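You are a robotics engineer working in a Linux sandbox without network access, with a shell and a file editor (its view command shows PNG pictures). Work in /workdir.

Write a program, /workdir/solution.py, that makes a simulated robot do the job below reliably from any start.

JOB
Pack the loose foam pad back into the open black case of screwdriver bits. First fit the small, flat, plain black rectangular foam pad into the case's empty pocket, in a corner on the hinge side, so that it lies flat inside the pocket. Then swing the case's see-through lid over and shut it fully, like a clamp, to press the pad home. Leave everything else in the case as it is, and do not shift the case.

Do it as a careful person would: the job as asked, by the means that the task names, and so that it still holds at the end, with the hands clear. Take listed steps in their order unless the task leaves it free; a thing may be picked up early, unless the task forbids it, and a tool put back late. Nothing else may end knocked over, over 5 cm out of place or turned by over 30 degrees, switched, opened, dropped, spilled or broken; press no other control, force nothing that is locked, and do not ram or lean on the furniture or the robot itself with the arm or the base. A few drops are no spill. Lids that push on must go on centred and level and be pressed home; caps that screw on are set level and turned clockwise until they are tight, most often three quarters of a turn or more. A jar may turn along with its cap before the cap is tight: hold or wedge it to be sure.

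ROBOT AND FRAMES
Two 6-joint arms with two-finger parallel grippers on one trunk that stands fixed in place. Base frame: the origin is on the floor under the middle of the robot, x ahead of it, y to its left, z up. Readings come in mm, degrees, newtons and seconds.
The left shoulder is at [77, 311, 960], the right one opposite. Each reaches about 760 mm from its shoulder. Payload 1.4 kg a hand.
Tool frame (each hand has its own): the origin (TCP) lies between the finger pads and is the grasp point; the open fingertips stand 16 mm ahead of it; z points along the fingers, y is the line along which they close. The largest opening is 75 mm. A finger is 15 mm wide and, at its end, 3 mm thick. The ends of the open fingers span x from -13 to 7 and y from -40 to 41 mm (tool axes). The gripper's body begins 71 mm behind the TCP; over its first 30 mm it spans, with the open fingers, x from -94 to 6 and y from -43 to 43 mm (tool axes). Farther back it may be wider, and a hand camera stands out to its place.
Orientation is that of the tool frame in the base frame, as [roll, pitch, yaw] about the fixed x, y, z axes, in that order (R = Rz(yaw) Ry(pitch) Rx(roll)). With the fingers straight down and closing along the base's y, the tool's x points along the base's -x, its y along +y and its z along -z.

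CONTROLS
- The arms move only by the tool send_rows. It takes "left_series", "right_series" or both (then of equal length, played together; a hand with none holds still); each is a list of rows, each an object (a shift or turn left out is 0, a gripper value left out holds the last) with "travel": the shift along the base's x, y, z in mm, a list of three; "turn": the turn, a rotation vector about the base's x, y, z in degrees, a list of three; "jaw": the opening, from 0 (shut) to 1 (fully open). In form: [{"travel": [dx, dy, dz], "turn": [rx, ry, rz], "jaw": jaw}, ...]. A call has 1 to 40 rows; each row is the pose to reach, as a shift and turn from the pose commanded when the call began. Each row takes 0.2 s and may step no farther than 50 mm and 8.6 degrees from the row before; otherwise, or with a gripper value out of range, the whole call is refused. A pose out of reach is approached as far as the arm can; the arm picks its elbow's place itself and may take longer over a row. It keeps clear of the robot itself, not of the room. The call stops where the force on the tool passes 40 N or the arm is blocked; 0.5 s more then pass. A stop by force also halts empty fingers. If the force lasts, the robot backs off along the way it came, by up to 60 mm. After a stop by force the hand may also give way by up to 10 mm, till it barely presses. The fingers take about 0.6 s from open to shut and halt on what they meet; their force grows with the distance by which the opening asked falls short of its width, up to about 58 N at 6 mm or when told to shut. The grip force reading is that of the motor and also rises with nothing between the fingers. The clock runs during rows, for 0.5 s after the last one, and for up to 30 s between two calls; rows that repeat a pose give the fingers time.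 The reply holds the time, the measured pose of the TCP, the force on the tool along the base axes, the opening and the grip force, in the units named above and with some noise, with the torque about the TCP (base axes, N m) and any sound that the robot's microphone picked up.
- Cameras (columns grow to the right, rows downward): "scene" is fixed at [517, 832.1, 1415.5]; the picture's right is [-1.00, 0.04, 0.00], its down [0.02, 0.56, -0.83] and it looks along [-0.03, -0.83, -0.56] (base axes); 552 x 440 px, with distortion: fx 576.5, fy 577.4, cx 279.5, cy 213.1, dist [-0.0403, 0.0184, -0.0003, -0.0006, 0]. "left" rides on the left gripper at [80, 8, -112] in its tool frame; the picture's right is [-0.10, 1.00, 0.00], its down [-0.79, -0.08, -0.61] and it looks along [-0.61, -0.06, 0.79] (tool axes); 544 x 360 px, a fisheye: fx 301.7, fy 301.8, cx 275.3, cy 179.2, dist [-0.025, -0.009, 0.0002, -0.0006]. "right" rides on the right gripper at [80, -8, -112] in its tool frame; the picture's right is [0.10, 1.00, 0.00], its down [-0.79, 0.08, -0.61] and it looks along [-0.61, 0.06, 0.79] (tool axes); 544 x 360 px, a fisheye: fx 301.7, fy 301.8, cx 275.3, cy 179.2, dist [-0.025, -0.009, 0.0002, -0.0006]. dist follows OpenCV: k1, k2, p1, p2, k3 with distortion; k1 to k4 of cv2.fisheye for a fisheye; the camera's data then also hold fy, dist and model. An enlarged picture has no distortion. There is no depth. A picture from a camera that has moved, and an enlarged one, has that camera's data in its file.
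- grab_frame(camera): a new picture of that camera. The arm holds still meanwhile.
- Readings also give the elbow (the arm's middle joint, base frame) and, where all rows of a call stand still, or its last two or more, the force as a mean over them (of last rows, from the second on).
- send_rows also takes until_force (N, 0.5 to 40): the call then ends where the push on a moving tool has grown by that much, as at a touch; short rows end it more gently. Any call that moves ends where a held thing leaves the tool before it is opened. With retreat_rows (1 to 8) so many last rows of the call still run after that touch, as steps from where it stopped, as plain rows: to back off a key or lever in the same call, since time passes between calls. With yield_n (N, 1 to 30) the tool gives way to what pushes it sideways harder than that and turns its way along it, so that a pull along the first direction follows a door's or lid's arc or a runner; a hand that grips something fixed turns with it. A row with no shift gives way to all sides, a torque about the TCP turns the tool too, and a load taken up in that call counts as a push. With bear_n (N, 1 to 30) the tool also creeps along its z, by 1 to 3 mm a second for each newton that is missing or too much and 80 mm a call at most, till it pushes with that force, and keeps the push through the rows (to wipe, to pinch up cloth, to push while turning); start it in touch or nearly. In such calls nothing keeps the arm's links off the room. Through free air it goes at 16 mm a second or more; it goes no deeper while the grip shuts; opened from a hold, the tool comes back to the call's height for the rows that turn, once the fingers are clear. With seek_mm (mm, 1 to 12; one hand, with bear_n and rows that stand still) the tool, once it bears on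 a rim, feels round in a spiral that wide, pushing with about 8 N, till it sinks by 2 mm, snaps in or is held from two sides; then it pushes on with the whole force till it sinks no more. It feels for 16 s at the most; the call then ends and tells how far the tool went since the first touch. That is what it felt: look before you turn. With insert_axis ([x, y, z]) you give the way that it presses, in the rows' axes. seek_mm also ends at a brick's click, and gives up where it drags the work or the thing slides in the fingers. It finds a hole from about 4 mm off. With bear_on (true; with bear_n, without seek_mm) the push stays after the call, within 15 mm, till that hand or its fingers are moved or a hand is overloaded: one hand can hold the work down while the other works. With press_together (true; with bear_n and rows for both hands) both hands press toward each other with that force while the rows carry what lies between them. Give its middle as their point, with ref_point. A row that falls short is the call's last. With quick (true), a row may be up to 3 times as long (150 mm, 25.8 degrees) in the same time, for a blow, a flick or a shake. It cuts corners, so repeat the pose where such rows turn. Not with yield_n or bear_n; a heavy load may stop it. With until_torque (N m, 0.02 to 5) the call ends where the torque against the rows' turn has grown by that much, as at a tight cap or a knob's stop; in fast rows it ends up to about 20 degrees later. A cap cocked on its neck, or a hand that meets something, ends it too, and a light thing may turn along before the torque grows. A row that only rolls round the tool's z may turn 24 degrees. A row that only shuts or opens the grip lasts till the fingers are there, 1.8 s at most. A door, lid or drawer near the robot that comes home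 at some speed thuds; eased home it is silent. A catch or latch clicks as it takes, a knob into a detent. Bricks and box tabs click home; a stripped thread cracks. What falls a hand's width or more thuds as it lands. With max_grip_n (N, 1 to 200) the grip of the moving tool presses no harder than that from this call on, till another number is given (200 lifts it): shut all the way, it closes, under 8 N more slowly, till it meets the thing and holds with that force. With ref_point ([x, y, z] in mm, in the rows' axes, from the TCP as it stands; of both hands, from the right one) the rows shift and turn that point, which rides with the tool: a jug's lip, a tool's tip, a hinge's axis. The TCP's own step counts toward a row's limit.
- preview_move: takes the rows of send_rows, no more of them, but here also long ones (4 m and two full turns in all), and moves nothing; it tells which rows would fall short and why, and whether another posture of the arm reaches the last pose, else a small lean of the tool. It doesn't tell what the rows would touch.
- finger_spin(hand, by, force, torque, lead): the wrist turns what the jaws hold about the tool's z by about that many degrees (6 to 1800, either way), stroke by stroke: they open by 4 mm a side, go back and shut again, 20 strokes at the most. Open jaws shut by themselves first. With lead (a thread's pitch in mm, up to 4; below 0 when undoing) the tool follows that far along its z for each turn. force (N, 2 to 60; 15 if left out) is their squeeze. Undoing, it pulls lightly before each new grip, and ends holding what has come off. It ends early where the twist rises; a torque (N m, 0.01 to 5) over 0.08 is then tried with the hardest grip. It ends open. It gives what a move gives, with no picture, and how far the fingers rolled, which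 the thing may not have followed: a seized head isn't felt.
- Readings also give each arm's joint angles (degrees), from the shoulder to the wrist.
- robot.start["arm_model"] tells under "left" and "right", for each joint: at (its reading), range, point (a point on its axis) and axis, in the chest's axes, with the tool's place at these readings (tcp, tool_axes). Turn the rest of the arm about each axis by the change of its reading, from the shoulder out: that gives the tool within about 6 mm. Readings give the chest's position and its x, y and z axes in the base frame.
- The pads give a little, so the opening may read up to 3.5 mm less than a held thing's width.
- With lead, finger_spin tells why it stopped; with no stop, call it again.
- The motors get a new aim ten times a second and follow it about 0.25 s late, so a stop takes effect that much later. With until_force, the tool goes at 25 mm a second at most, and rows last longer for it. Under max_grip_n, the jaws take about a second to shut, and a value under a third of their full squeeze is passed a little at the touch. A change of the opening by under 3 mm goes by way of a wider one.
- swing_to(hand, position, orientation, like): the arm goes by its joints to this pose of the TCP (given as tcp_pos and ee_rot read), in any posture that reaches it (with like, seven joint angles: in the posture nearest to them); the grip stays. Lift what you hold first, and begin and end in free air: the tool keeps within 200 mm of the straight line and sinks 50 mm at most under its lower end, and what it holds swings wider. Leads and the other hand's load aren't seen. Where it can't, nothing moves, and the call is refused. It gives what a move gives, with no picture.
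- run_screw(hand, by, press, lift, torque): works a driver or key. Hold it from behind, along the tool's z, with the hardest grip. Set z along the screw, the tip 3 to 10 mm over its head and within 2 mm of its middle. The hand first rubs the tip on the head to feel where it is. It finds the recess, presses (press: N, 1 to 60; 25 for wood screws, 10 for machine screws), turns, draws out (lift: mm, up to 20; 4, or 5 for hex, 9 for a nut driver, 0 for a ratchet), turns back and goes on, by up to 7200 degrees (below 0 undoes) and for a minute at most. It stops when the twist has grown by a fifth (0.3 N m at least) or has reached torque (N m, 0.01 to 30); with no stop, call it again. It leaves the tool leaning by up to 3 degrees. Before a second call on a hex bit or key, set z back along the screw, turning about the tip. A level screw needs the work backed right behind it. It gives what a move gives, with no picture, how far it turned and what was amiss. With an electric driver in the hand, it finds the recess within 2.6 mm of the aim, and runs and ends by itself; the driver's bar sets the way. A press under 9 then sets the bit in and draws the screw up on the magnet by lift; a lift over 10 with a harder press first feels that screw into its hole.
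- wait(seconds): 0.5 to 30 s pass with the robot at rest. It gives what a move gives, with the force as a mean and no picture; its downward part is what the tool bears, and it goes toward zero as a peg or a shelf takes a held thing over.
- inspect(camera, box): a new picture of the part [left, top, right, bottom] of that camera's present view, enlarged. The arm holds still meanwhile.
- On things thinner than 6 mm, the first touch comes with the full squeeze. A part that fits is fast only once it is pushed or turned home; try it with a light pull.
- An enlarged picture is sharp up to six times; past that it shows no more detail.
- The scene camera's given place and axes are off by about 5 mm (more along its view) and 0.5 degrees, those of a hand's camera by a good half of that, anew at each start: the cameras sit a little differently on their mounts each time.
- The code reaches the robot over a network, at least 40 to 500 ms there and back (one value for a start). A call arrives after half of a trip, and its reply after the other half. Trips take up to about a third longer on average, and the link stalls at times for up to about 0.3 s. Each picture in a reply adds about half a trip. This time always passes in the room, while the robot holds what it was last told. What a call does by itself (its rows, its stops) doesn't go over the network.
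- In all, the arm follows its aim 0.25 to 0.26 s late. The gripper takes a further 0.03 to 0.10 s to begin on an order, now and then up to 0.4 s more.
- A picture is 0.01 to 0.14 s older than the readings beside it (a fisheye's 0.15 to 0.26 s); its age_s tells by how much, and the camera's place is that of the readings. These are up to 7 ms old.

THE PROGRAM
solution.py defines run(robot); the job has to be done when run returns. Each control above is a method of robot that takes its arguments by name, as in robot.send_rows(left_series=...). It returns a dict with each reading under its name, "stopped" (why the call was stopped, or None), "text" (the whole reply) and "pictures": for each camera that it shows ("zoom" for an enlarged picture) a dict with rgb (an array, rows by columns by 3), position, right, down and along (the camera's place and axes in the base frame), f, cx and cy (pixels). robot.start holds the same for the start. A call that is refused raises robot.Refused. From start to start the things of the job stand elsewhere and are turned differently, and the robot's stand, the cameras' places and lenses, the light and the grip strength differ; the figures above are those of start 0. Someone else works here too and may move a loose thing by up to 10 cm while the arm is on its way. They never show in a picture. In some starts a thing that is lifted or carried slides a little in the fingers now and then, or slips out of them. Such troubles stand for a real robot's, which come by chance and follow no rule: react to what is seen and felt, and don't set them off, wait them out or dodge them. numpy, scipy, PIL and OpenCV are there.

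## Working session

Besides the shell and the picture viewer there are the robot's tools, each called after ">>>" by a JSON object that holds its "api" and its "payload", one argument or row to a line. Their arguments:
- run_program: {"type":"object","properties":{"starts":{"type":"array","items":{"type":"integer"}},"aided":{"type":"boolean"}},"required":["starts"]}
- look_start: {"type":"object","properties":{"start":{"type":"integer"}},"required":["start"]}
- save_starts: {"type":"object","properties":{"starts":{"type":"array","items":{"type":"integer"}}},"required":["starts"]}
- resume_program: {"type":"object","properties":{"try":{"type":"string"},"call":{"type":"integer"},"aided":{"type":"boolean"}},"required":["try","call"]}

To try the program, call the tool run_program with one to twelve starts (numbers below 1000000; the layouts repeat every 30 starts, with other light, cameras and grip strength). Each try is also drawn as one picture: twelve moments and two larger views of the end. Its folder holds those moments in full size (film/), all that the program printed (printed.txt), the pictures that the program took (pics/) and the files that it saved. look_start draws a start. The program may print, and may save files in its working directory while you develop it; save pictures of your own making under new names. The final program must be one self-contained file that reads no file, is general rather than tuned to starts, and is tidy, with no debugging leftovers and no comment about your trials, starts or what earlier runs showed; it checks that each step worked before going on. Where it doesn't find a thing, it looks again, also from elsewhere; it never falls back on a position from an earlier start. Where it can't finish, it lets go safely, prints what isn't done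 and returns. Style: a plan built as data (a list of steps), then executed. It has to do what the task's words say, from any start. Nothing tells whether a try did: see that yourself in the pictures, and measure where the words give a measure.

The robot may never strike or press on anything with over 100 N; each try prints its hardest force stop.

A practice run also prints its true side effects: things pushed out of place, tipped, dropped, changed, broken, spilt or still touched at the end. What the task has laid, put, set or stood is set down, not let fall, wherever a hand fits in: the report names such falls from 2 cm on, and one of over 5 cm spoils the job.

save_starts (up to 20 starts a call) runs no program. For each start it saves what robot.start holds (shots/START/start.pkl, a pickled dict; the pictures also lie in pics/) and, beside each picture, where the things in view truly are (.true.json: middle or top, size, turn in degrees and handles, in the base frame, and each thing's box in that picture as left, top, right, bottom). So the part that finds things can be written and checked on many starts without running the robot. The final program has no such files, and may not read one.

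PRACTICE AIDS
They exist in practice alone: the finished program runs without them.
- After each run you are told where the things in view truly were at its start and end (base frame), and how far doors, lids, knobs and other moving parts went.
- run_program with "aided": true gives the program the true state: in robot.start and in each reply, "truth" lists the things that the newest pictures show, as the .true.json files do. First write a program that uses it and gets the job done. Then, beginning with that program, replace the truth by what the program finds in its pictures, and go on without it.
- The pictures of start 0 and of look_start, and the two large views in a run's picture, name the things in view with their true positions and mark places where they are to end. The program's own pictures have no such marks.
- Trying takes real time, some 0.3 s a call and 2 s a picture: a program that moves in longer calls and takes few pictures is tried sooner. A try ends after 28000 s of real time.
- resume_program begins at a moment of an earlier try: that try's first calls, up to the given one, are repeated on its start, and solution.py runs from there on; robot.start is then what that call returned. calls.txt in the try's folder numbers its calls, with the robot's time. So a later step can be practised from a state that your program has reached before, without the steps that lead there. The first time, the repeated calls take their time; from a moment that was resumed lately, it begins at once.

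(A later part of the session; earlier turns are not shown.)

View /workdir/pics/m_scene0.png

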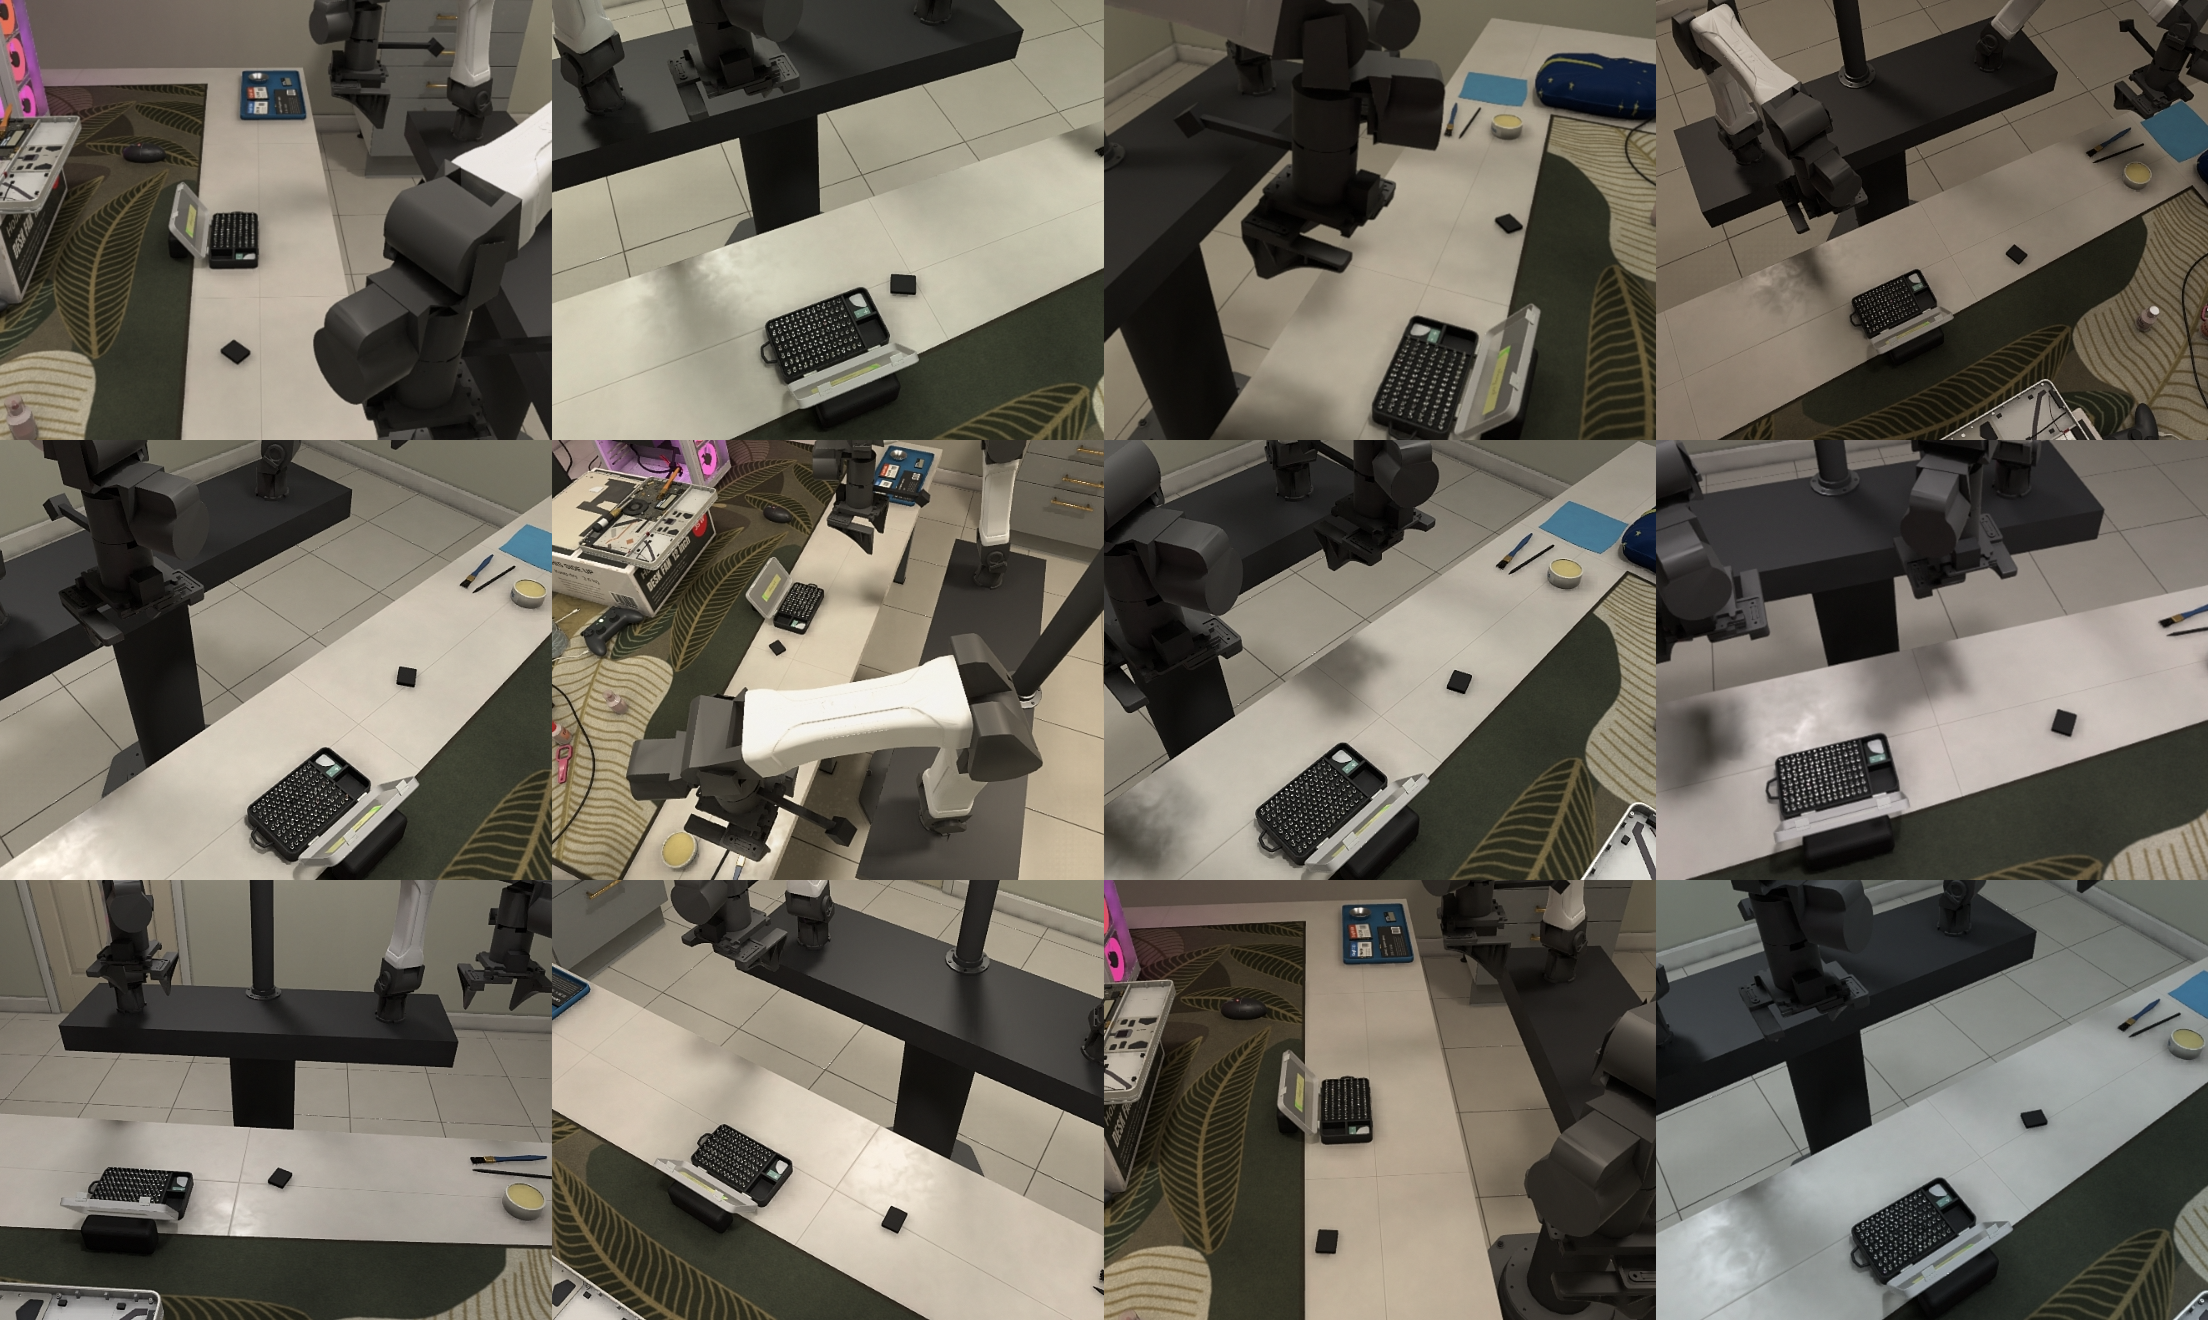

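```bash
cd /workdir; cat > t1.py <<'E'
import pickle, json, numpy as np
for i in range(30):
    s=pickle.load(open(f'shots/{i}/start.pkl','rb'))
    T={}
    for c in ['scene','left','right']:
        for t in json.load(open(f'shots/{i}/pics/000_{c}.true.json'))['things']: T[t['name']]=t
    p=T['foam pad'];k=T['bit case pocket'];l=T['bit case lid']
    print(i,'pad',p['centre'],p['yaw'],p['size'],'pk',k['top'],k['yaw'],'rel',np.subtract(p['centre'],k['top'])[:2],l['now'],'L',np.round(s['left_tcp_pos']),'R',np.round(s['right_tcp_pos']))
E
python3 t1.py
```

```text
0 pad [560.0, 192.0, 724.0] -134.0 [31.0, 39.0, 9.0] pk [592.0, -40.0, 723.0] -90.0 rel [-32. 232.] 123.8 L [340. 514. 945.] R [ 298. -149.  983.]
1 pad [486.0, 39.0, 724.0] 153.0 [31.0, 39.0, 9.0] pk [542.0, -40.0, 723.0] -90.0 rel [-56.  79.] 123.8 L [349. 490. 944.] R [ 300. -144. 1007.]
2 pad [555.0, 242.0, 724.0] 47.0 [31.0, 39.0, 9.0] pk [542.0, -40.0, 723.0] -90.0 rel [ 13. 282.] 123.8 L [321.  92. 943.] R [ 368. -140.  941.]
3 pad [485.0, 139.0, 724.0] 109.0 [31.0, 39.0, 9.0] pk [492.0, -90.0, 723.0] -90.0 rel [ -7. 229.] 123.8 L [358. 476. 943.] R [ 328. -218.  995.]
4 pad [510.0, 196.0, 724.0] -148.0 [31.0, 39.0, 9.0] pk [592.0, -40.0, 723.0] -90.0 rel [-82. 236.] 123.8 L [ 269.  451. 1002.] R [ 337. -203.  974.]
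5 pad [521.0, -6.0, 724.0] -123.0 [31.0, 39.0, 9.0] pk [542.0, -90.0, 723.0] -90.0 rel [-21.  84.] 123.8 L [290. 419. 988.] R [ 336. -206.  979.]
6 pad [514.0, 245.0, 724.0] 20.0 [31.0, 39.0, 9.0] pk [542.0, 10.0, 723.0] -90.0 rel [-28. 235.] 123.8 L [358. 164. 943.] R [ 367. -142.  943.]
7 pad [471.0, 242.0, 724.0] -127.0 [31.0, 39.0, 9.0] pk [492.0, -40.0, 723.0] -90.0 rel [-21. 282.] 123.8 L [322.  85. 943.] R [ 345. -193.  942.]
8 pad [457.0, 83.0, 724.0] -114.0 [31.0, 39.0, 9.0] pk [542.0, -90.0, 723.0] -90.0 rel [-85. 173.] 123.8 L [ 289.  427. 1007.] R [ 288. -168. 1012.]
9 pad [468.0, 124.0, 724.0] -86.0 [31.0, 39.0, 9.0] pk [542.0, -90.0, 723.0] -90.0 rel [-74. 214.] 123.8 L [357. 478. 944.] R [ 313. -240. 1008.]
10 pad [553.0, 239.0, 724.0] -6.0 [31.0, 39.0, 9.0] pk [542.0, 10.0, 723.0] -90.0 rel [ 11. 229.] 123.8 L [258. 472. 996.] R [ 258.  -86. 1018.]
11 pad [459.0, 183.0, 724.0] -20.0 [31.0, 39.0, 9.0] pk [542.0, -40.0, 723.0] -90.0 rel [-83. 223.] 123.8 L [ 271.  449. 1007.] R [ 305. -135.  979.]
12 pad [490.0, 101.0, 724.0] 84.0 [31.0, 39.0, 9.0] pk [542.0, -90.0, 723.0] -90.0 rel [-52. 191.] 123.8 L [364. 480. 941.] R [ 280. -181. 1016.]
13 pad [589.0, 187.0, 724.0] -49.0 [31.0, 39.0, 9.0] pk [592.0, 10.0, 723.0] -90.0 rel [ -3. 177.] 123.8 L [343. 196. 970.] R [ 353. -176.  943.]
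14 pad [394.0, 152.0, 724.0] 153.0 [31.0, 39.0, 9.0] pk [492.0, -40.0, 723.0] -90.0 rel [-98. 192.] 123.8 L [344. 502. 944.] R [ 349. -185.  943.]
15 pad [552.0, 183.0, 724.0] -80.0 [31.0, 39.0, 9.0] pk [542.0, 10.0, 723.0] -90.0 rel [ 10. 173.] 123.8 L [324. 530. 942.] R [ 365. -147.  942.]
16 pad [557.0, 39.0, 724.0] 73.0 [31.0, 39.0, 9.0] pk [592.0, -90.0, 723.0] -90.0 rel [-35. 129.] 123.8 L [287. 426. 997.] R [ 294. -158.  982.]
17 pad [417.0, 112.0, 724.0] -146.0 [31.0, 39.0, 9.0] pk [492.0, -40.0, 723.0] -90.0 rel [-75. 152.] 123.8 L [ 264.   71. 1005.] R [ 290. -164.  982.]
18 pad [494.0, 279.0, 724.0] -30.0 [31.0, 39.0, 9.0] pk [542.0, 10.0, 723.0] -90.0 rel [-48. 269.] 123.8 L [ 255.  475. 1016.] R [ 310. -128. 1009.]
19 pad [478.0, 260.0, 724.0] 80.0 [31.0, 39.0, 9.0] pk [492.0, 10.0, 723.0] -90.0 rel [-14. 250.] 123.8 L [255. 473. 991.] R [ 303. -141.  985.]
20 pad [544.0, 147.0, 724.0] -46.0 [31.0, 39.0, 9.0] pk [542.0, -90.0, 723.0] -90.0 rel [  2. 237.] 123.8 L [284. 432. 970.] R [ 284. -174. 1005.]
21 pad [471.0, -49.0, 724.0] -24.0 [31.0, 39.0, 9.0] pk [592.0, -90.0, 723.0] -90.0 rel [-121.   41.] 123.8 L [328.  64. 944.] R [ 334. -209.  977.]
22 pad [423.0, 47.0, 724.0] -133.0 [31.0, 39.0, 9.0] pk [542.0, -90.0, 723.0] -90.0 rel [-119.  137.] 123.8 L [ 267.   51. 1005.] R [ 347. -188.  942.]
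23 pad [444.0, 140.0, 724.0] 76.0 [31.0, 39.0, 9.0] pk [492.0, -90.0, 723.0] -90.0 rel [-48. 230.] 123.8 L [ 287.  428. 1008.] R [ 348. -186.  943.]
24 pad [392.0, 86.0, 724.0] -53.0 [31.0, 39.0, 9.0] pk [492.0, -90.0, 723.0] -90.0 rel [-100.  176.] 123.8 L [328.  67. 943.] R [ 373. -202.  942.]
25 pad [462.0, 135.0, 724.0] 91.0 [31.0, 39.0, 9.0] pk [492.0, -40.0, 723.0] -90.0 rel [-30. 175.] 123.8 L [316. 105. 968.] R [ 299. -147.  981.]
26 pad [500.0, 116.0, 724.0] 173.0 [31.0, 39.0, 9.0] pk [492.0, -90.0, 723.0] -90.0 rel [  8. 206.] 123.8 L [362. 477. 944.] R [ 323. -227.  942.]
27 pad [505.0, 161.0, 724.0] -118.0 [31.0, 39.0, 9.0] pk [542.0, -40.0, 723.0] -90.0 rel [-37. 201.] 123.8 L [273. 451. 978.] R [ 306. -133.  975.]
28 pad [329.0, 181.0, 724.0] 135.0 [31.0, 39.0, 9.0] pk [492.0, 10.0, 723.0] -90.0 rel [-163.  171.] 123.8 L [291. 162. 989.] R [ 303. -135.  965.]
29 pad [395.0, 52.0, 724.0] 108.0 [31.0, 39.0, 9.0] pk [542.0, -40.0, 723.0] -90.0 rel [-147.   92.] 123.8 L [320.  89. 943.] R [ 291. -163.  999.]
```

View /workdir/pics/m_scene1.png

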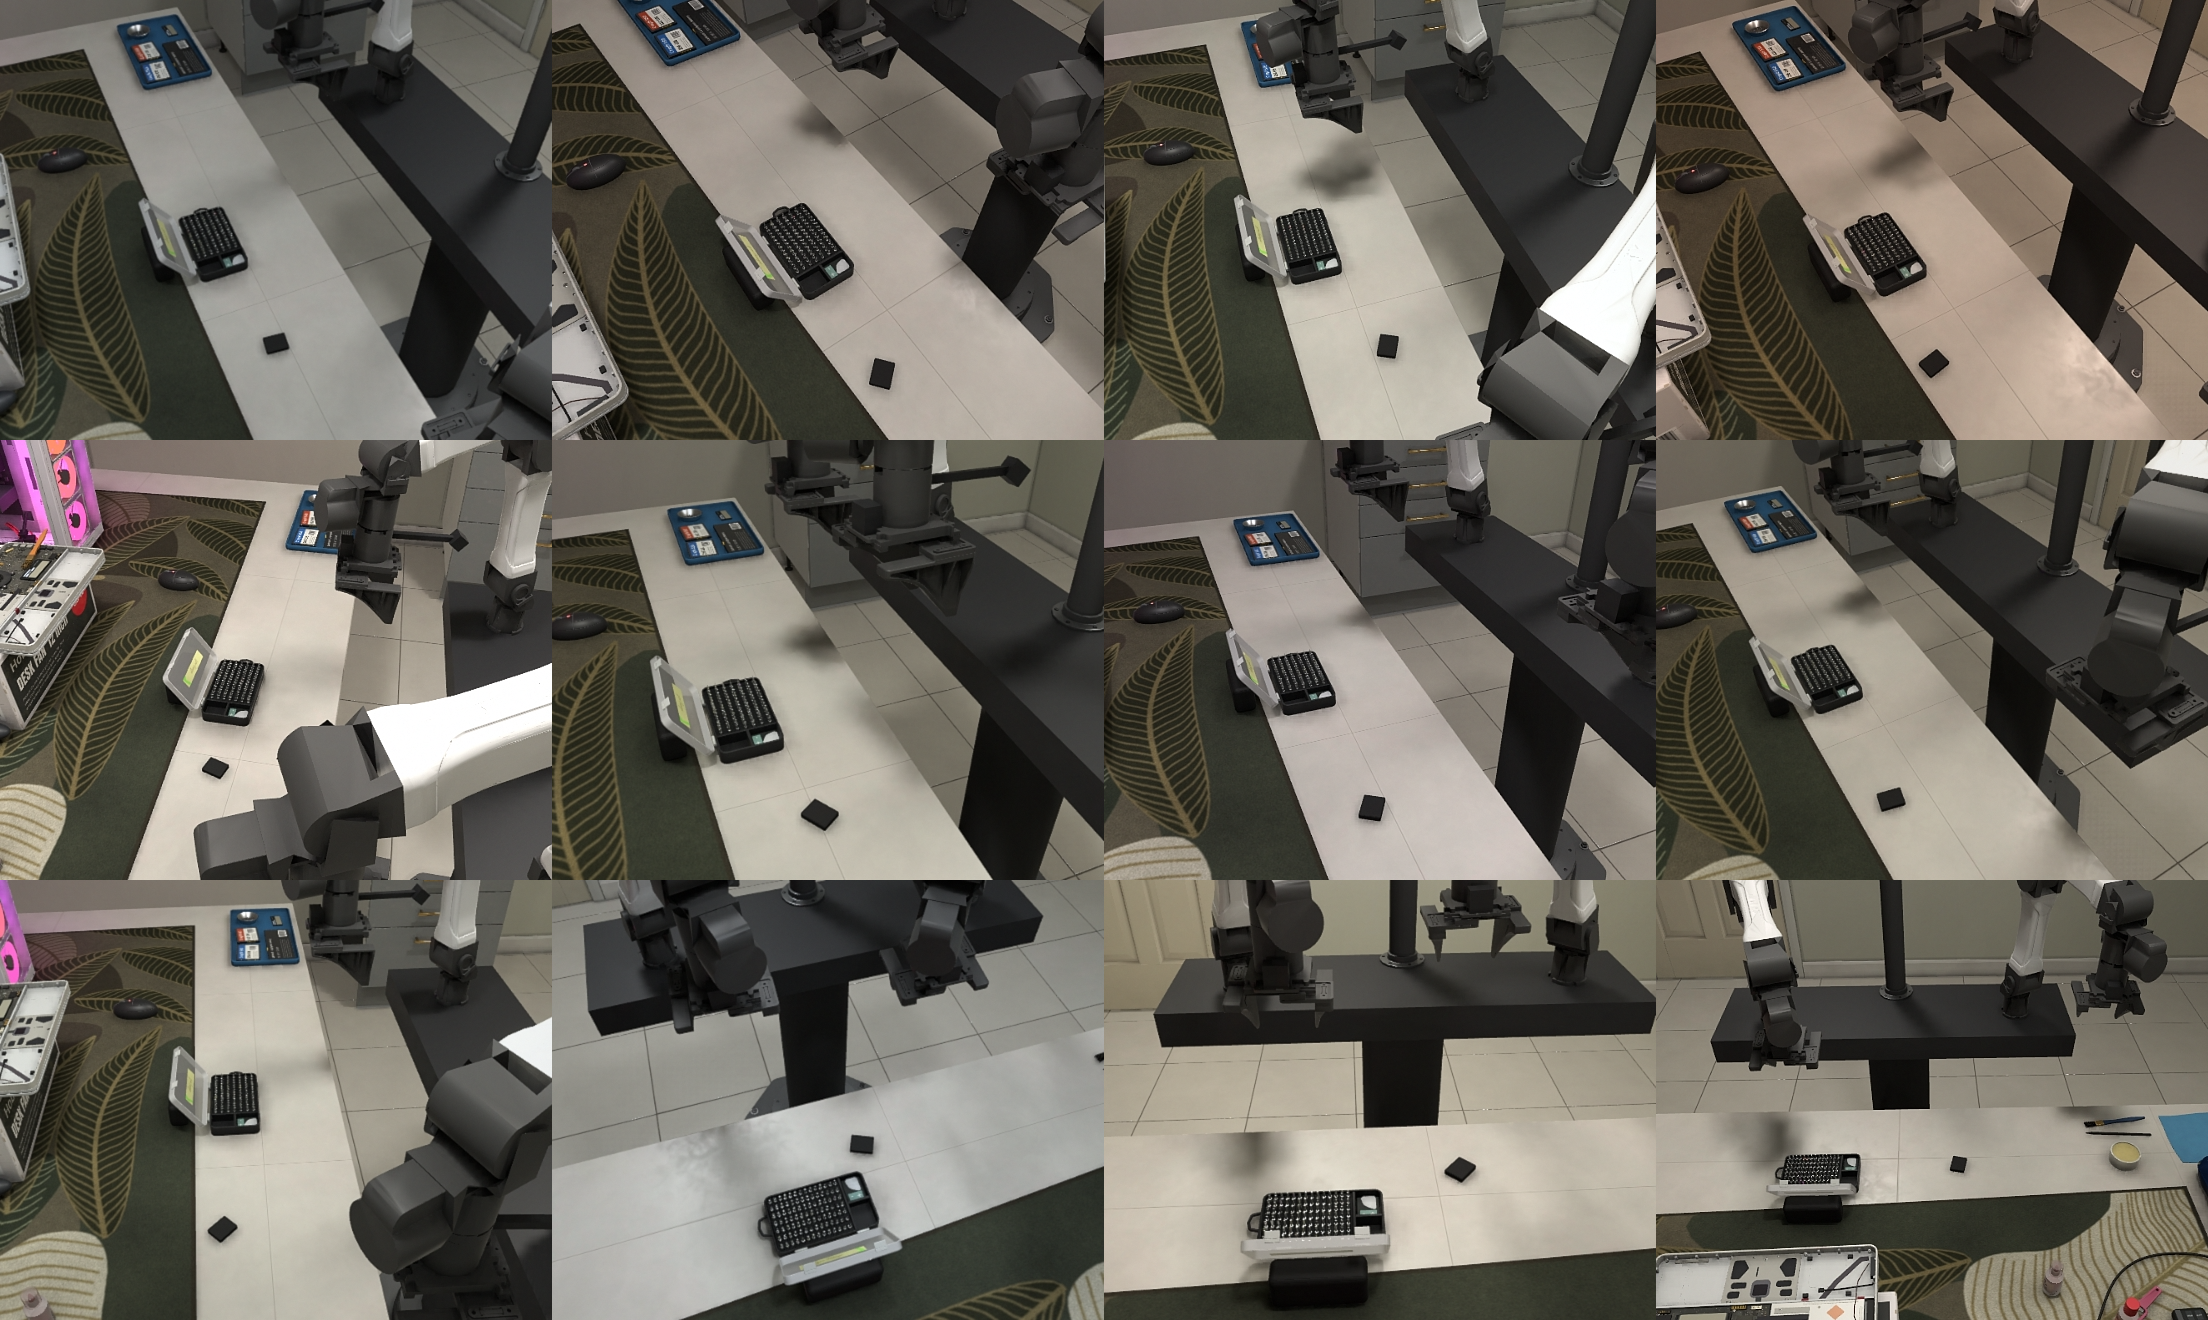

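```bash
cd /workdir; cat > dev.py <<'E'
import numpy as np, pickle
from scipy.spatial.transform import Rotation as Rot
def R_of(rpy): return Rot.from_euler('xyz',rpy,degrees=True).as_matrix()
DOWN=np.diag([-1.,1,-1])
def Rz(a): return Rot.from_euler('z',a,degrees=True).as_matrix()
def Ry(a): return Rot.from_euler('y',a,degrees=True).as_matrix()
def Rx(a): return Rot.from_euler('x',a,degrees=True).as_matrix()
class Arm:
    def __init__(s,robot,h):
        s.r=robot;s.h=h;s.last=robot.start
        s.p=np.array(s.last[h+'_tcp_pos']);s.R=R_of(s.last[h+'_ee_rot'])
    def pos(s): return np.array(s.last[s.h+'_tcp_pos'])
    def rot(s): return R_of(s.last[s.h+'_ee_rot'])
    def go(s,p=None,R=None,jaw=None,step=35,astep=7,hold=0,**kw):
        p=s.p if p is None else np.array(p,float);R=s.R if R is None else R
        d=p-s.p;w=Rot.from_matrix(R@s.R.T).as_rotvec(degrees=True)
        n=int(max(1,np.ceil(np.linalg.norm(d)/step),np.ceil(np.linalg.norm(w)/astep)))
        rows=[dict(travel=list(map(float,d*(i+1)/n)),turn=list(map(float,w*(i+1)/n))) for i in range(n)]
        rows+=[dict(rows[-1]) for _ in range(hold)]
        if jaw is not None:
            for r in rows:r['jaw']=jaw
        s.last=s.r.send_rows(**{s.h+'_series':rows},**kw)
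        s.p=p;s.R=R
        e=Rot.from_matrix(s.rot()@R.T).as_rotvec(degrees=True)
        print(s.h,'go',np.round(p,1),'err',np.round(s.pos()-p,1),np.round(e,1),'F',s.last[s.h+'_contact_force'],'gap',s.last[s.h+'_finger_gap'],s.last[s.h+'_finger_force'],'stop',s.last['stopped'],list(s.last['pictures']))
        return s.last
def truth(rep,name):
    for t in rep['truth']:
        if t['name']==name: return t
E
cat > solution.py <<'E'
import sys; sys.path.insert(0,'/workdir')
from dev import *
def run(robot):
    print(type(robot.start['truth']), [m for m in dir(robot) if not m.startswith('_')])
    pk=np.array(truth(robot.start,'bit case pocket')['top'])
    L=Arm(robot,'left');Rr=Arm(robot,'right')
    log=[]
    def snap(a,box=None):
        r=robot.grab_frame(camera=a); log.append(r)
        if box: 
            r=robot.inspect(camera=a,box=box); log.append(r); print(r['text'])
    Rr.go(pk+[-20,-60,150],DOWN); print(Rr.last['text'])
    snap('right',[200,100,380,220])
    Rr.go(pk+[-50,0,110],DOWN)
    snap('right',[200,100,380,220])
    Rr.go(pk+[-50,0,200],DOWN)
    Rr.go([300,-300,950],DOWN)
    L.go(pk+[0,60,200],Rz(-90)@DOWN)
    snap('left',[200,100,380,220])
    L.go(pk+[-10,0,100],Rz(-90)@DOWN)
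    snap('left',[200,100,380,220])
    snap('scene')
    L.go(pk+[-10,0,100],Rz(-90)@DOWN,jaw=0.4,hold=3)
    snap('left',[200,100,380,220])
    L.go(pk+[-10,0,100],Rz(-90)@DOWN,jaw=0.0,hold=3)
    snap('left',[200,100,380,220])
    pickle.dump(log,open('log.pkl','wb'))
E
```

```text
(no output)
```

>>> {"api": "run_program", "payload": {
  "starts": [1],
  "aided": true
}}

```text
start 1: the program ran to its end; ended at 15 s after 21 calls; force stops 0; side effects: none; picture: runs/003_start1/film.png
truly, at the start (base frame, mm): foam pad middle [486.0, 39.0, 724.0], turned 153.0 degrees; bit case pocket top [542.0, -40.0, 723.0], turned -90.0 degrees; bit case lid middle [607.0, -100.0, 778.0], turned to 123.8 degrees (shut 0.0, open 180.0); blue brush middle [370.0, 563.0, 723.0], turned -82.0 degrees; plastic spudger middle [410.0, 560.0, 722.0], turned -94.0 degrees; alcohol pad middle [490.0, 550.0, 734.0], turned -90.0 degrees; microfibre cloth middle [424.0, 748.0, 721.0]; small opening pick middle [490.0, -39.0, 733.0], turned -90.0 degrees; bit magnetiser middle [497.0, -40.0, 727.0], turned -90.0 degrees; bit case middle [521.0, -110.0, 731.0], turned -90.0 degrees; power adapter middle [625.0, -100.0, 749.0], turned 0.0 degrees
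truly, at the end (base frame, mm): foam pad middle [486.0, 39.0, 724.0], turned 153.0 degrees; bit case pocket top [542.0, -40.0, 723.0], turned -90.0 degrees; bit case lid middle [607.0, -100.0, 778.0], turned to 123.8 degrees (shut 0.0, open 180.0); small opening pick middle [490.0, -39.0, 733.0], turned -90.0 degrees; bit magnetiser middle [497.0, -40.0, 727.0], turned -90.0 degrees; cross bit middle [483.0, -67.0, 737.0], turned -90.0 degrees; bit case middle [521.0, -110.0, 731.0], turned -90.0 degrees; power adapter middle [625.0, -100.0, 749.0], turned 0.0 degrees; oil bottle middle [793.0, 338.0, 755.0], turned 0.0 degrees
truly, parts that move: bit case lid turns from 0 (shut) to 180 (open) degrees: 123.8 at the start, 123.8 to 123.8 on the way, 123.8 at the end
<class 'list'> ['Refused', 'start']
right go [ 522. -100.  873.] err [-50.4  -8.8  21.8] [-0.4  1.3 -0.2] F [9.6, 5.2, 1.3] gap 75.1 0.0 stop None []
t: 2.0
left_tcp_pos: [349.4, 489.9, 943.9]
left_ee_rot: [179.8, 0.2, -179.9]
left_contact_force: [-1.0, -1.0, 0.1]
left_moment: [0.0, 0.02, 0.02]
left_finger_gap: 75.1
left_finger_force: 0.0
left_joint angles: [-29.6, 24.9, 0.0, 82.4, 72.5, 90.1, -29.5]
left_elbow: [173.5, 362.7, 1199.9]
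right_tcp_pos: [471.6, -108.8, 894.8]
right_ee_rot: [-179.6, -1.3, 179.8]
right_contact_force: [9.6, 5.2, 1.3]
right_moment: [-0.05, 0.08, -0.04]
right_finger_gap: 75.1
right_finger_force: 0.0
right_joint angles: [22.7, 61.7, 0.0, 30.9, 88.8, 89.8, 22.9]
right_elbow: [292.7, -203.5, 1084.7]
right hand out of reach, approached as far as the arm can: row 7 (row 7: joint 4 at its end (1 is at the shoulder); short by 20.0 mm and 0.0 degrees)
right joints allow a turn about the tool's z of: [90.0, -10.0]
chest position: [-0.0, -0.1, 959.9]
chest axes: [[1.0, 0.0, 0.0], [0.0, 1.0, 0.0], [0.0, 0.0, 1.0]]
2.84 times; it has an f, cx and cy of its own
right go [492. -40. 833.] err [-43.2 -10.1  31.7] [ 0.9 -0.9  0.1] F [-5.2, -2.8, -0.2] gap 75.1 0.1 stop None []
2.84 times; it has an f, cx and cy of its own
right go [492. -40. 923.] err [-47.7 -12.2 -27.1] [-0.4  1.   0.1] F [11.4, 6.1, 1.5] gap 75.1 0.0 stop None []
right go [ 300. -300.  950.] err [-48.  -10.8 -24.2] [-0.3  0.3  0. ] F [4.0, 2.3, -1.2] gap 75.1 0.1 stop None []
left go [542.  20. 923.] err [-55.6 136.7  12.3] [-0.9 -1.  26.3] F [-7.2, 3.6, -1.1] gap 75.1 0.1 stop None []
2.84 times; it has an f, cx and cy of its own
left go [532. -40. 823.] err [-54.1 137.4  11.5] [-1.  -0.7 26. ] F [3.2, -1.9, 1.9] gap 75.1 0.2 stop None []
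2.84 times; it has an f, cx and cy of its own
left go [532. -40. 823.] err [-54.8 137.8   7. ] [-0.6 -0.6 25.9] F [1.6, 0.4, 0.7] gap 30.2 0.1 stop None []
2.84 times; it has an f, cx and cy of its own
left go [532. -40. 823.] err [-56.  138.2   7.4] [-0.4 -0.3 25.9] F [-2.3, 3.0, 0.9] gap 0.0 43.2 stop None []
2.84 times; it has an f, cx and cy of its own
```

```bash
cd /workdir; ls -R runs/003_start1 | head -60; cat runs/003_start1/calls.txt | cut -c1-200
```

```text
runs/003_start1:
calls.txt
film
film.png
log.pkl
pics
printed.txt
solution.py

runs/003_start1/film:
00_0s.png
01_0s.png
02_7s.png
03_7s.png
04_7s.png
05_7s.png
06_12s.png
07_12s.png
08_12s.png
09_12s.png
10_15s.png
11_15s.png

runs/003_start1/pics:
000_left.json
000_left.png
000_right.json
000_right.png
000_scene.json
000_scene.png
002_right.json
002_right.png
003_zoom.json
003_zoom.png
005_right.json
005_right.png
006_zoom.json
006_zoom.png
011_left.json
011_left.png
012_zoom.json
012_zoom.png
014_left.json
014_left.png
015_zoom.json
015_zoom.png
016_scene.json
016_scene.png
018_left.json
018_left.png
019_zoom.json
019_zoom.png
021_left.json
021_left.png
022_zoom.json
022_zoom.png
1 2.0 s send_rows
2 2.1 s grab_frame
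3 2.1 s inspect
4 3.4 s send_rows
5 3.4 s grab_frame
6 3.5 s inspect
7 4.5 s send_rows
8 7.1 s send_rows
9 9.8 s send_rows
10 9.9 s grab_frame
11 10.0 s inspect
12 11.4 s send_rows
13 11.5 s grab_frame
14 11.6 s inspect
15 11.7 s grab_frame
16 13.5 s send_rows
17 13.5 s grab_frame
18 13.6 s inspect
19 15.2 s send_rows
20 15.3 s grab_frame
21 15.4 s inspect
```

View /workdir/runs/003_start1/film.png

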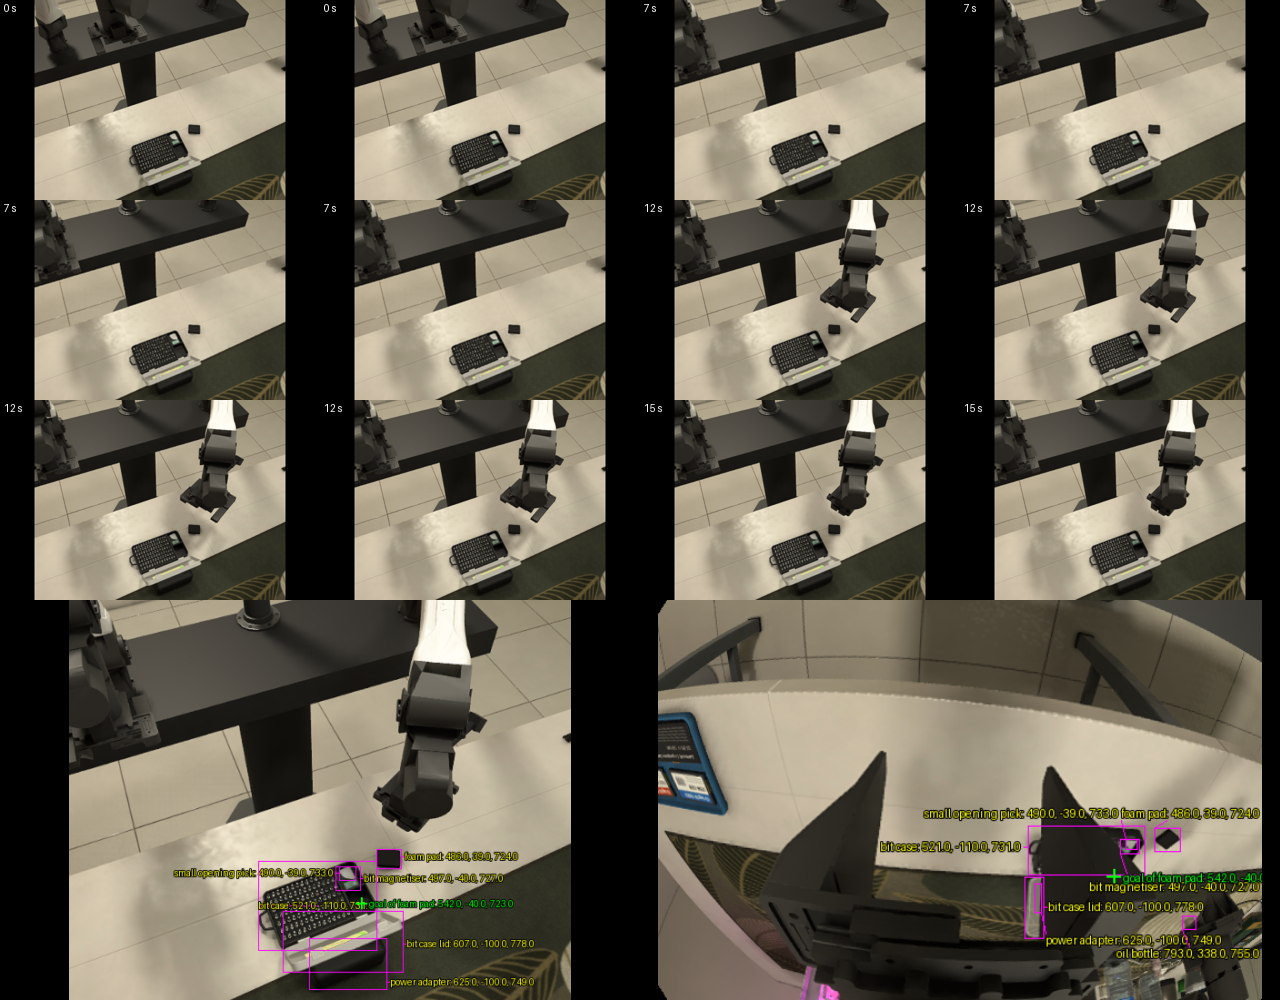

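```bash
cd /workdir; cat > kin.py <<'E'
import numpy as np
from scipy.spatial.transform import Rotation as Rot
class Kin:
    def __init__(s,start,h):
        m=start['arm_model'][h]; idx=[i for i in range(7) if np.linalg.norm(m['axis'][i])>0]
        s.idx=idx
        s.at=np.array(m['at'])[idx]; s.lim=np.array(m['range'])[idx]
        c=np.array(start['chest position'])
        s.pt=np.array(m['point'])[idx]+c; s.ax=np.array(m['axis'])[idx]; s.ax/=np.linalg.norm(s.ax,axis=1)[:,None]
        s.tcp=np.array(m['tcp'])+c; s.R0=Rot.from_matrix(np.array(m['tool_axes']).T).as_matrix()
    def fk(s,q,full=False):
        R=np.eye(3);t=np.zeros(3);P=[];A=[]
        for i in range(6):
            P.append(R@s.pt[i]+t);A.append(R@s.ax[i])
            Ri=Rot.from_rotvec(s.ax[i]*np.radians(q[i]-s.at[i])).as_matrix()
            t=t+R@(s.pt[i]-Ri@s.pt[i]);R=R@Ri
        p=R@s.tcp+t;Rt=R@s.R0
        if full: return p,Rt,np.array(P),np.array(A)
        return p,Rt
    def jac(s,q):
        p,R,P,A=s.fk(q,True)
        return p,R,np.vstack([np.cross(A,p-P).T,A.T])
    def ik(s,p,R,q0=None,it=60):
        q=np.array(s.at if q0 is None else q0,float)
        W=np.array([1,1,1,200,200,200.])
        for _ in range(it):
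            pc,Rc,J=s.jac(q)
            e=np.r_[p-pc,Rot.from_matrix(R@Rc.T).as_rotvec()]*W
            if np.abs(e).max()<.05: break
            J=J*W[:,None]
            dq=np.degrees(np.linalg.solve(J.T@J+25*np.eye(6),J.T@e))
            dq*=min(1,15/np.abs(dq).max())
            q=np.clip(q+dq,s.lim[:,0],s.lim[:,1])
        return q,np.linalg.norm(e)
E
cat > t2.py <<'E'
import pickle
from kin import *
from dev import *
s=pickle.load(open('shots/0/start.pkl','rb'))
np.set_printoptions(precision=0,suppress=True,linewidth=200)
K={h:Kin(s,h) for h in['left','right']}
log=pickle.load(open('runs/003_start1/log.pkl','rb'))
for r in log[::2]:
  for h in K:
    q=np.array(r[h+'_joint angles'])[K[h].idx];p,R=K[h].fk(q);print(h,q,np.round(p-r[h+'_tcp_pos'],1).tolist(),np.round(Rot.from_matrix(R@R_of(r[h+'_ee_rot']).T).as_rotvec(degrees=True),1).tolist())
for h in K:
  k=K[h]
  for pk in [(492,10),(492,-90),(542,-40),(592,10),(592,-90)]:
    for z in [740,790]:
      out=[]
      b=np.array([60,300 if h=='left' else -300]);d=np.array(pk)-b;az=np.degrees(np.arctan2(d[1],d[0]))
      for yaw in [-135,-90,-45,0,45,90,135]:
        best=None
        for tilt in range(0,70,5):
          R=Rz(az)@Ry(-tilt)@Rz(-az)@Rz(yaw)@DOWN
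          q,e=k.ik(np.array([*pk,z]),R)
          if e<.5 and q[2]>10 and q[3]<86: best=tilt;break
        out.append(best)
      print(h,pk,z,'az %.0f r %.0f'%(az,np.linalg.norm(d)),'min tilt by yaw',out)
E
python3 t2.py
```

```text
Traceback (most recent call last):
  File "/workdir/t2.py", line 10, in <module>
    q=np.array(r[h+'_joint angles'])[K[h].idx];p,R=K[h].fk(q);print(h,q,np.round(p-r[h+'_tcp_pos'],1).tolist(),np.round(Rot.from_matrix(R@R_of(r[h+'_ee_rot']).T).as_rotvec(degrees=True),1).tolist())
               ~^^^^^^^^^^^^^^^^^^^
KeyError: 'left_joint angles'
```

View /workdir/runs/003_start1/pics/005_right.png

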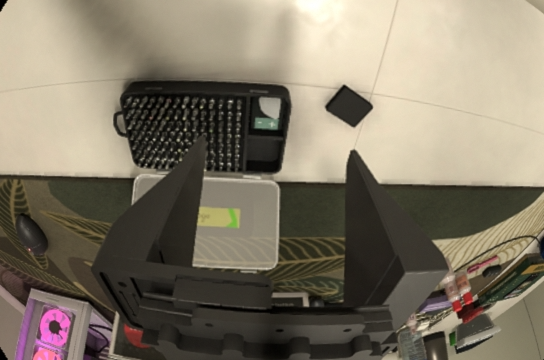

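View /workdir/runs/003_start1/pics/006_zoom.png

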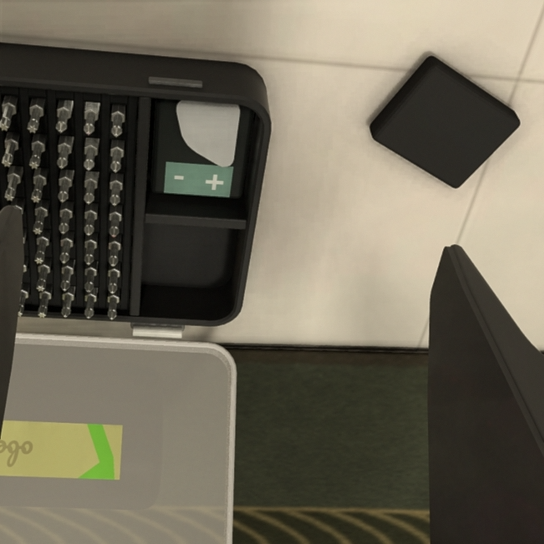

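```bash
cd /workdir; python3 - <<'E'
import pickle
log=pickle.load(open('runs/003_start1/log.pkl','rb'))
for r in log[:2]:
    print({k:v for k,v in r.items() if k not in('pictures','truth')}); print({c:{a:(b.shape if a=='rgb' else b) for a,b in p.items()} for c,p in r['pictures'].items()})
E
sed -i '/^log=/,+3d' t2.py; python3 t2.py
```

```text
{'stopped': None, 'text': 'taken', 'taken': ''}
{'right': {'position': array([ 395. , -115.8, 1006.1]), 'right': array([-0.0935,  0.9956, -0.0045]), 'down': array([0.8021, 0.078 , 0.5921]), 'along': array([ 0.5898,  0.0517, -0.8059]), 'f': 301.7, 'cx': 275.3, 'cy': 179.2, 'fy': 301.8, 'dist': array([-0.025 , -0.009 ,  0.0002, -0.0006]), 'model': 'fisheye', 'age_s': 0.239, 'rgb': (360, 544, 3)}}
{'stopped': None, 'text': '2.84 times; it has an f, cx and cy of its own', '2.84 times; it has an f, cx and cy of its own': ''}
{'zoom': {'position': array([ 395.3, -115.3, 1003.7]), 'right': array([-0.0935,  0.9956, -0.0071]), 'down': array([0.8061, 0.0799, 0.5864]), 'along': array([ 0.5844,  0.0491, -0.81  ]), 'f': 856.3, 'cx': 224.4, 'cy': 331.5, 'age_s': 0.228, 'rgb': (544, 544, 3)}}
left (492, 10) 740 az -34 r 520 min tilt by yaw [0, 5, 10, 5, 0, None, None]
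left (492, 10) 790 az -34 r 520 min tilt by yaw [0, 5, 10, 10, 0, None, None]
left (492, -90) 740 az -42 r 582 min tilt by yaw [15, 20, 25, 20, 15, None, None]
left (492, -90) 790 az -42 r 582 min tilt by yaw [15, 20, 25, 20, 15, None, None]
left (542, -40) 740 az -35 r 590 min tilt by yaw [15, 20, 25, 25, 15, None, None]
left (542, -40) 790 az -35 r 590 min tilt by yaw [15, 20, 25, 25, 20, None, None]
left (592, 10) 740 az -29 r 606 min tilt by yaw [15, 25, 30, 30, 25, 15, None]
left (592, 10) 790 az -29 r 606 min tilt by yaw [15, 25, 30, 30, 25, 15, None]
left (592, -90) 740 az -36 r 660 min tilt by yaw [30, 40, 45, 40, 35, None, None]
left (592, -90) 790 az -36 r 660 min tilt by yaw [30, 40, 45, 40, 35, None, None]
right (492, 10) 740 az 36 r 532 min tilt by yaw [None, None, 5, 10, 10, 10, 0]
right (492, 10) 790 az 36 r 532 min tilt by yaw [None, None, 5, 10, 15, 10, 0]
right (492, -90) 740 az 26 r 480 min tilt by yaw [None, 0, 0, 0, 0, 0, 0]
right (492, -90) 790 az 26 r 480 min tilt by yaw [None, 0, 0, 0, 0, 0, 0]
right (542, -40) 740 az 28 r 548 min tilt by yaw [None, 0, 10, 15, 15, 10, 5]
right (542, -40) 790 az 28 r 548 min tilt by yaw [None, 0, 10, 15, 15, 10, 5]
right (592, 10) 740 az 30 r 616 min tilt by yaw [None, 15, 25, 30, 30, 25, 20]
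right (592, 10) 790 az 30 r 616 min tilt by yaw [None, 15, 25, 30, 30, 30, 20]
right (592, -90) 740 az 22 r 572 min tilt by yaw [None, 5, 15, 20, 20, 15, 5]
right (592, -90) 790 az 22 r 572 min tilt by yaw [None, 10, 15, 20, 20, 15, 10]
```

```bash
cd /workdir; cat >> dev.py <<'E'
from kin import Kin
import cv2
def rpy(R): return [float(v) for v in Rot.from_matrix(R).as_euler('xyz',degrees=True)]
def cam_in_tool(start,h):
    c=start['pictures'][h];R=R_of(start[h+'_ee_rot']);p=np.array(start[h+'_tcp_pos'])
    return R.T@(c['position']-p), R.T@np.array([c['right'],c['down'],c['along']]).T
def project(c,P):
    P=np.atleast_2d(P);A=np.array([c['right'],c['down'],c['along']]);X=(P-c['position'])@A.T
    K=np.array([[c['f'],0,c['cx']],[0,c.get('fy',c['f']),c['cy']],[0,0,1.]])
    if c.get('model')=='fisheye': return cv2.fisheye.projectPoints(X[None],np.zeros(3),np.zeros(3),K,np.array(c['dist']))[0][0]
    return cv2.projectPoints(X,np.zeros(3),np.zeros(3),K,np.array(c.get('dist',np.zeros(5))))[0][:,0]
def gripper_pts():
    P=[[x,y,16] for x in(-13,7) for y in(-41,0,41)]+[[x,y,z] for x in(-94,-45,6) for y in(-50,0,50) for z in(-71,-101)]+[[80+x,y,-112+z] for x in(-25,25) for y in(-30,30) for z in(-25,25)]
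    P+=[[-50,y,-30] for y in(-45,0,45)]
    return np.array(P,float)
def view_pose(start,h,target,az,el,dist,zmin=765,pivot_x=None):
    """tool pose with the camera at az/el from the target"""
    K=Kin(start,h);tc,Rc=cam_in_tool(start,h);best=None
    u=np.array([np.cos(np.radians(el))*np.cos(np.radians(az)),np.cos(np.radians(el))*np.sin(np.radians(az)),np.sin(np.radians(el))])
    C=target+u*dist
    for up in (15,5):
      for roll in range(0,360,15):
        a=-u;r=np.cross(a,[0.01,0,1]);r/=np.linalg.norm(r);A=np.array([r,np.cross(a,r),a]).T@Rz(roll)@Rx(-up)
        R=A@Rc.T;p=C-R@tc
        G=p+gripper_pts()@R.T
        if G[:,2].min()<zmin or R[2,2]>-0.3: continue
        if pivot_x and np.any((G[:,2]<845)&(G[:,0]>pivot_x-15+(G[:,2]-742)*.66)): continue
        q,e=K.ik(p,R)
        m=np.minimum(q-K.lim[:,0],K.lim[:,1]-q).min()
        if e<.5 and m>4:
            sc=min(m,20)-R[2,2]*20
            if best is None or sc>best[0]: best=(sc,p,R,q)
    return best
E
cat > t3.py <<'E'
from dev import *
s=pickle.load(open('shots/3/start.pkl','rb'))
np.set_printoptions(precision=0,suppress=True,linewidth=200)
pk=np.array([492,-90,735.])
for h in['right','left']:
  for az,el,d in [(180,88,190),(180,65,180),(180,45,170),(180,25,170),(-90,70,180),(-90,50,180),(90,70,180),(90,50,180),(135,50,180),(-135,50,180),(90,25,200),(135,25,200),(0,75,220)]:
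    b=view_pose(s,h,pk,az,el,d,pivot_x=519)
    print(h,az,el,d,b and (b[1],rpy(b[2]),b[3]))
E
python3 t3.py
```

```text
right 180 88 190 (array([474., -63., 791.]), [-175.67717122063792, -23.45421104374872, -66.81938779499976], array([ 42.,  63.,  60.,  61., 114., -71.]))
right 180 65 180 (array([501., -90., 790.]), [179.7803004575202, 2.2215249234541137, 174.42414824934286], array([23., 69., 40., 69., 91., 29.]))
right 180 45 170 None
right 180 25 170 None
right -90 70 180 None
right -90 50 180 (array([484., -96., 790.]), [-172.2554409826579, 16.9934077307841, -82.21482492678976], array([ 26.,  45.,  86.,  36.,  76., -69.]))
right 90 70 180 None
right 90 50 180 None
right 135 50 180 (array([482., -91., 790.]), [168.9010712021871, 15.122304445329577, 115.52241929418808], array([ 26.,  44.,  88.,  37., 105.,  88.]))
right -135 50 180 (array([488., -94., 791.]), [177.85425882068665, 17.105217445736557, -141.43359944290793], array([ 25.,  49.,  79.,  37.,  84., -13.]))
right 90 25 200 None
right 135 25 200 (array([459., -57., 792.]), [175.49950923787526, 42.037654556960305, 128.04366903832985], array([ 41.,  50.,  81.,  46., 132.,  90.]))
right 0 75 220 (array([488., -74., 825.]), [173.42711936238777, -10.306218713620266, -33.493907388114366], array([  37.,   53.,   66.,   64.,  102., -109.]))
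left 180 88 190 (array([461., -99., 791.]), [176.83938602805725, -24.496512438040572, 21.45450615301933], array([  55.,   68.,   49.,   53.,  113., -106.]))
left 180 65 180 None
left 180 45 170 None
left 180 25 170 None
left -90 70 180 None
left -90 50 180 None
left 90 70 180 None
left 90 50 180 None
left 135 50 180 None
left -135 50 180 None
left 90 25 200 (array([485., -42., 791.]), [167.62475523880693, 41.702357734718035, 79.8068141180937], array([ 33.,  50.,  83.,  15.,  59., -53.]))
left 135 25 200 (array([459., -55., 791.]), [-174.33844216587713, 41.940670142389756, 143.17853670001512], array([40., 44., 96., -3., 87.,  3.]))
left 0 75 220 None
```

```bash
cd /workdir; cat >> dev.py <<'E'
def zoom(robot,h,P,half):
    g=robot.grab_frame(camera=h)['pictures'][h]
    u,v=project(g,P)[0];H,W=g['rgb'].shape[:2]
    u=np.clip(u,half,W-half);v=np.clip(v,half,H-half)
    r=robot.inspect(camera=h,box=[int(u-half),int(v-half),int(u+half),int(v+half)])
    return g,r['pictures']['zoom']
E
cat > solution.py <<'E'
import sys; sys.path.insert(0,'/workdir')
from dev import *
def run(robot):
    pk=np.array(truth(robot.start,'bit case pocket')['top'])+[0,0,12]
    A=Arm(robot,'right');log=[]
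    for tg,az,el,d in [(pk+[-20,0,0],180,88,200),(pk+[-20,-40,0],180,88,200),(pk+[-20,-100,0],180,88,200),(pk,-90,50,190),(pk,-135,50,190),(pk,180,65,190),(pk,135,50,190),(pk,135,25,210)]:
        b=view_pose(robot.start,'right',tg,az,el,d,pivot_x=519)
        if not b: print('none',az,el);continue
        r=A.go(b[1],b[2],hold=2)
        if 'out of reach' in r['text']: print(r['text'])
        g,z=zoom(robot,'right',tg,75)
        g,z2=zoom(robot,'right',tg+[0,-40,0],150)
        log.append((r,g,z,z2))
    g,z=zoom(robot,'scene',pk+[0,-60,30],70)
    pickle.dump(log,open('log.pkl','wb'))
E
```

```text
(no output)
```

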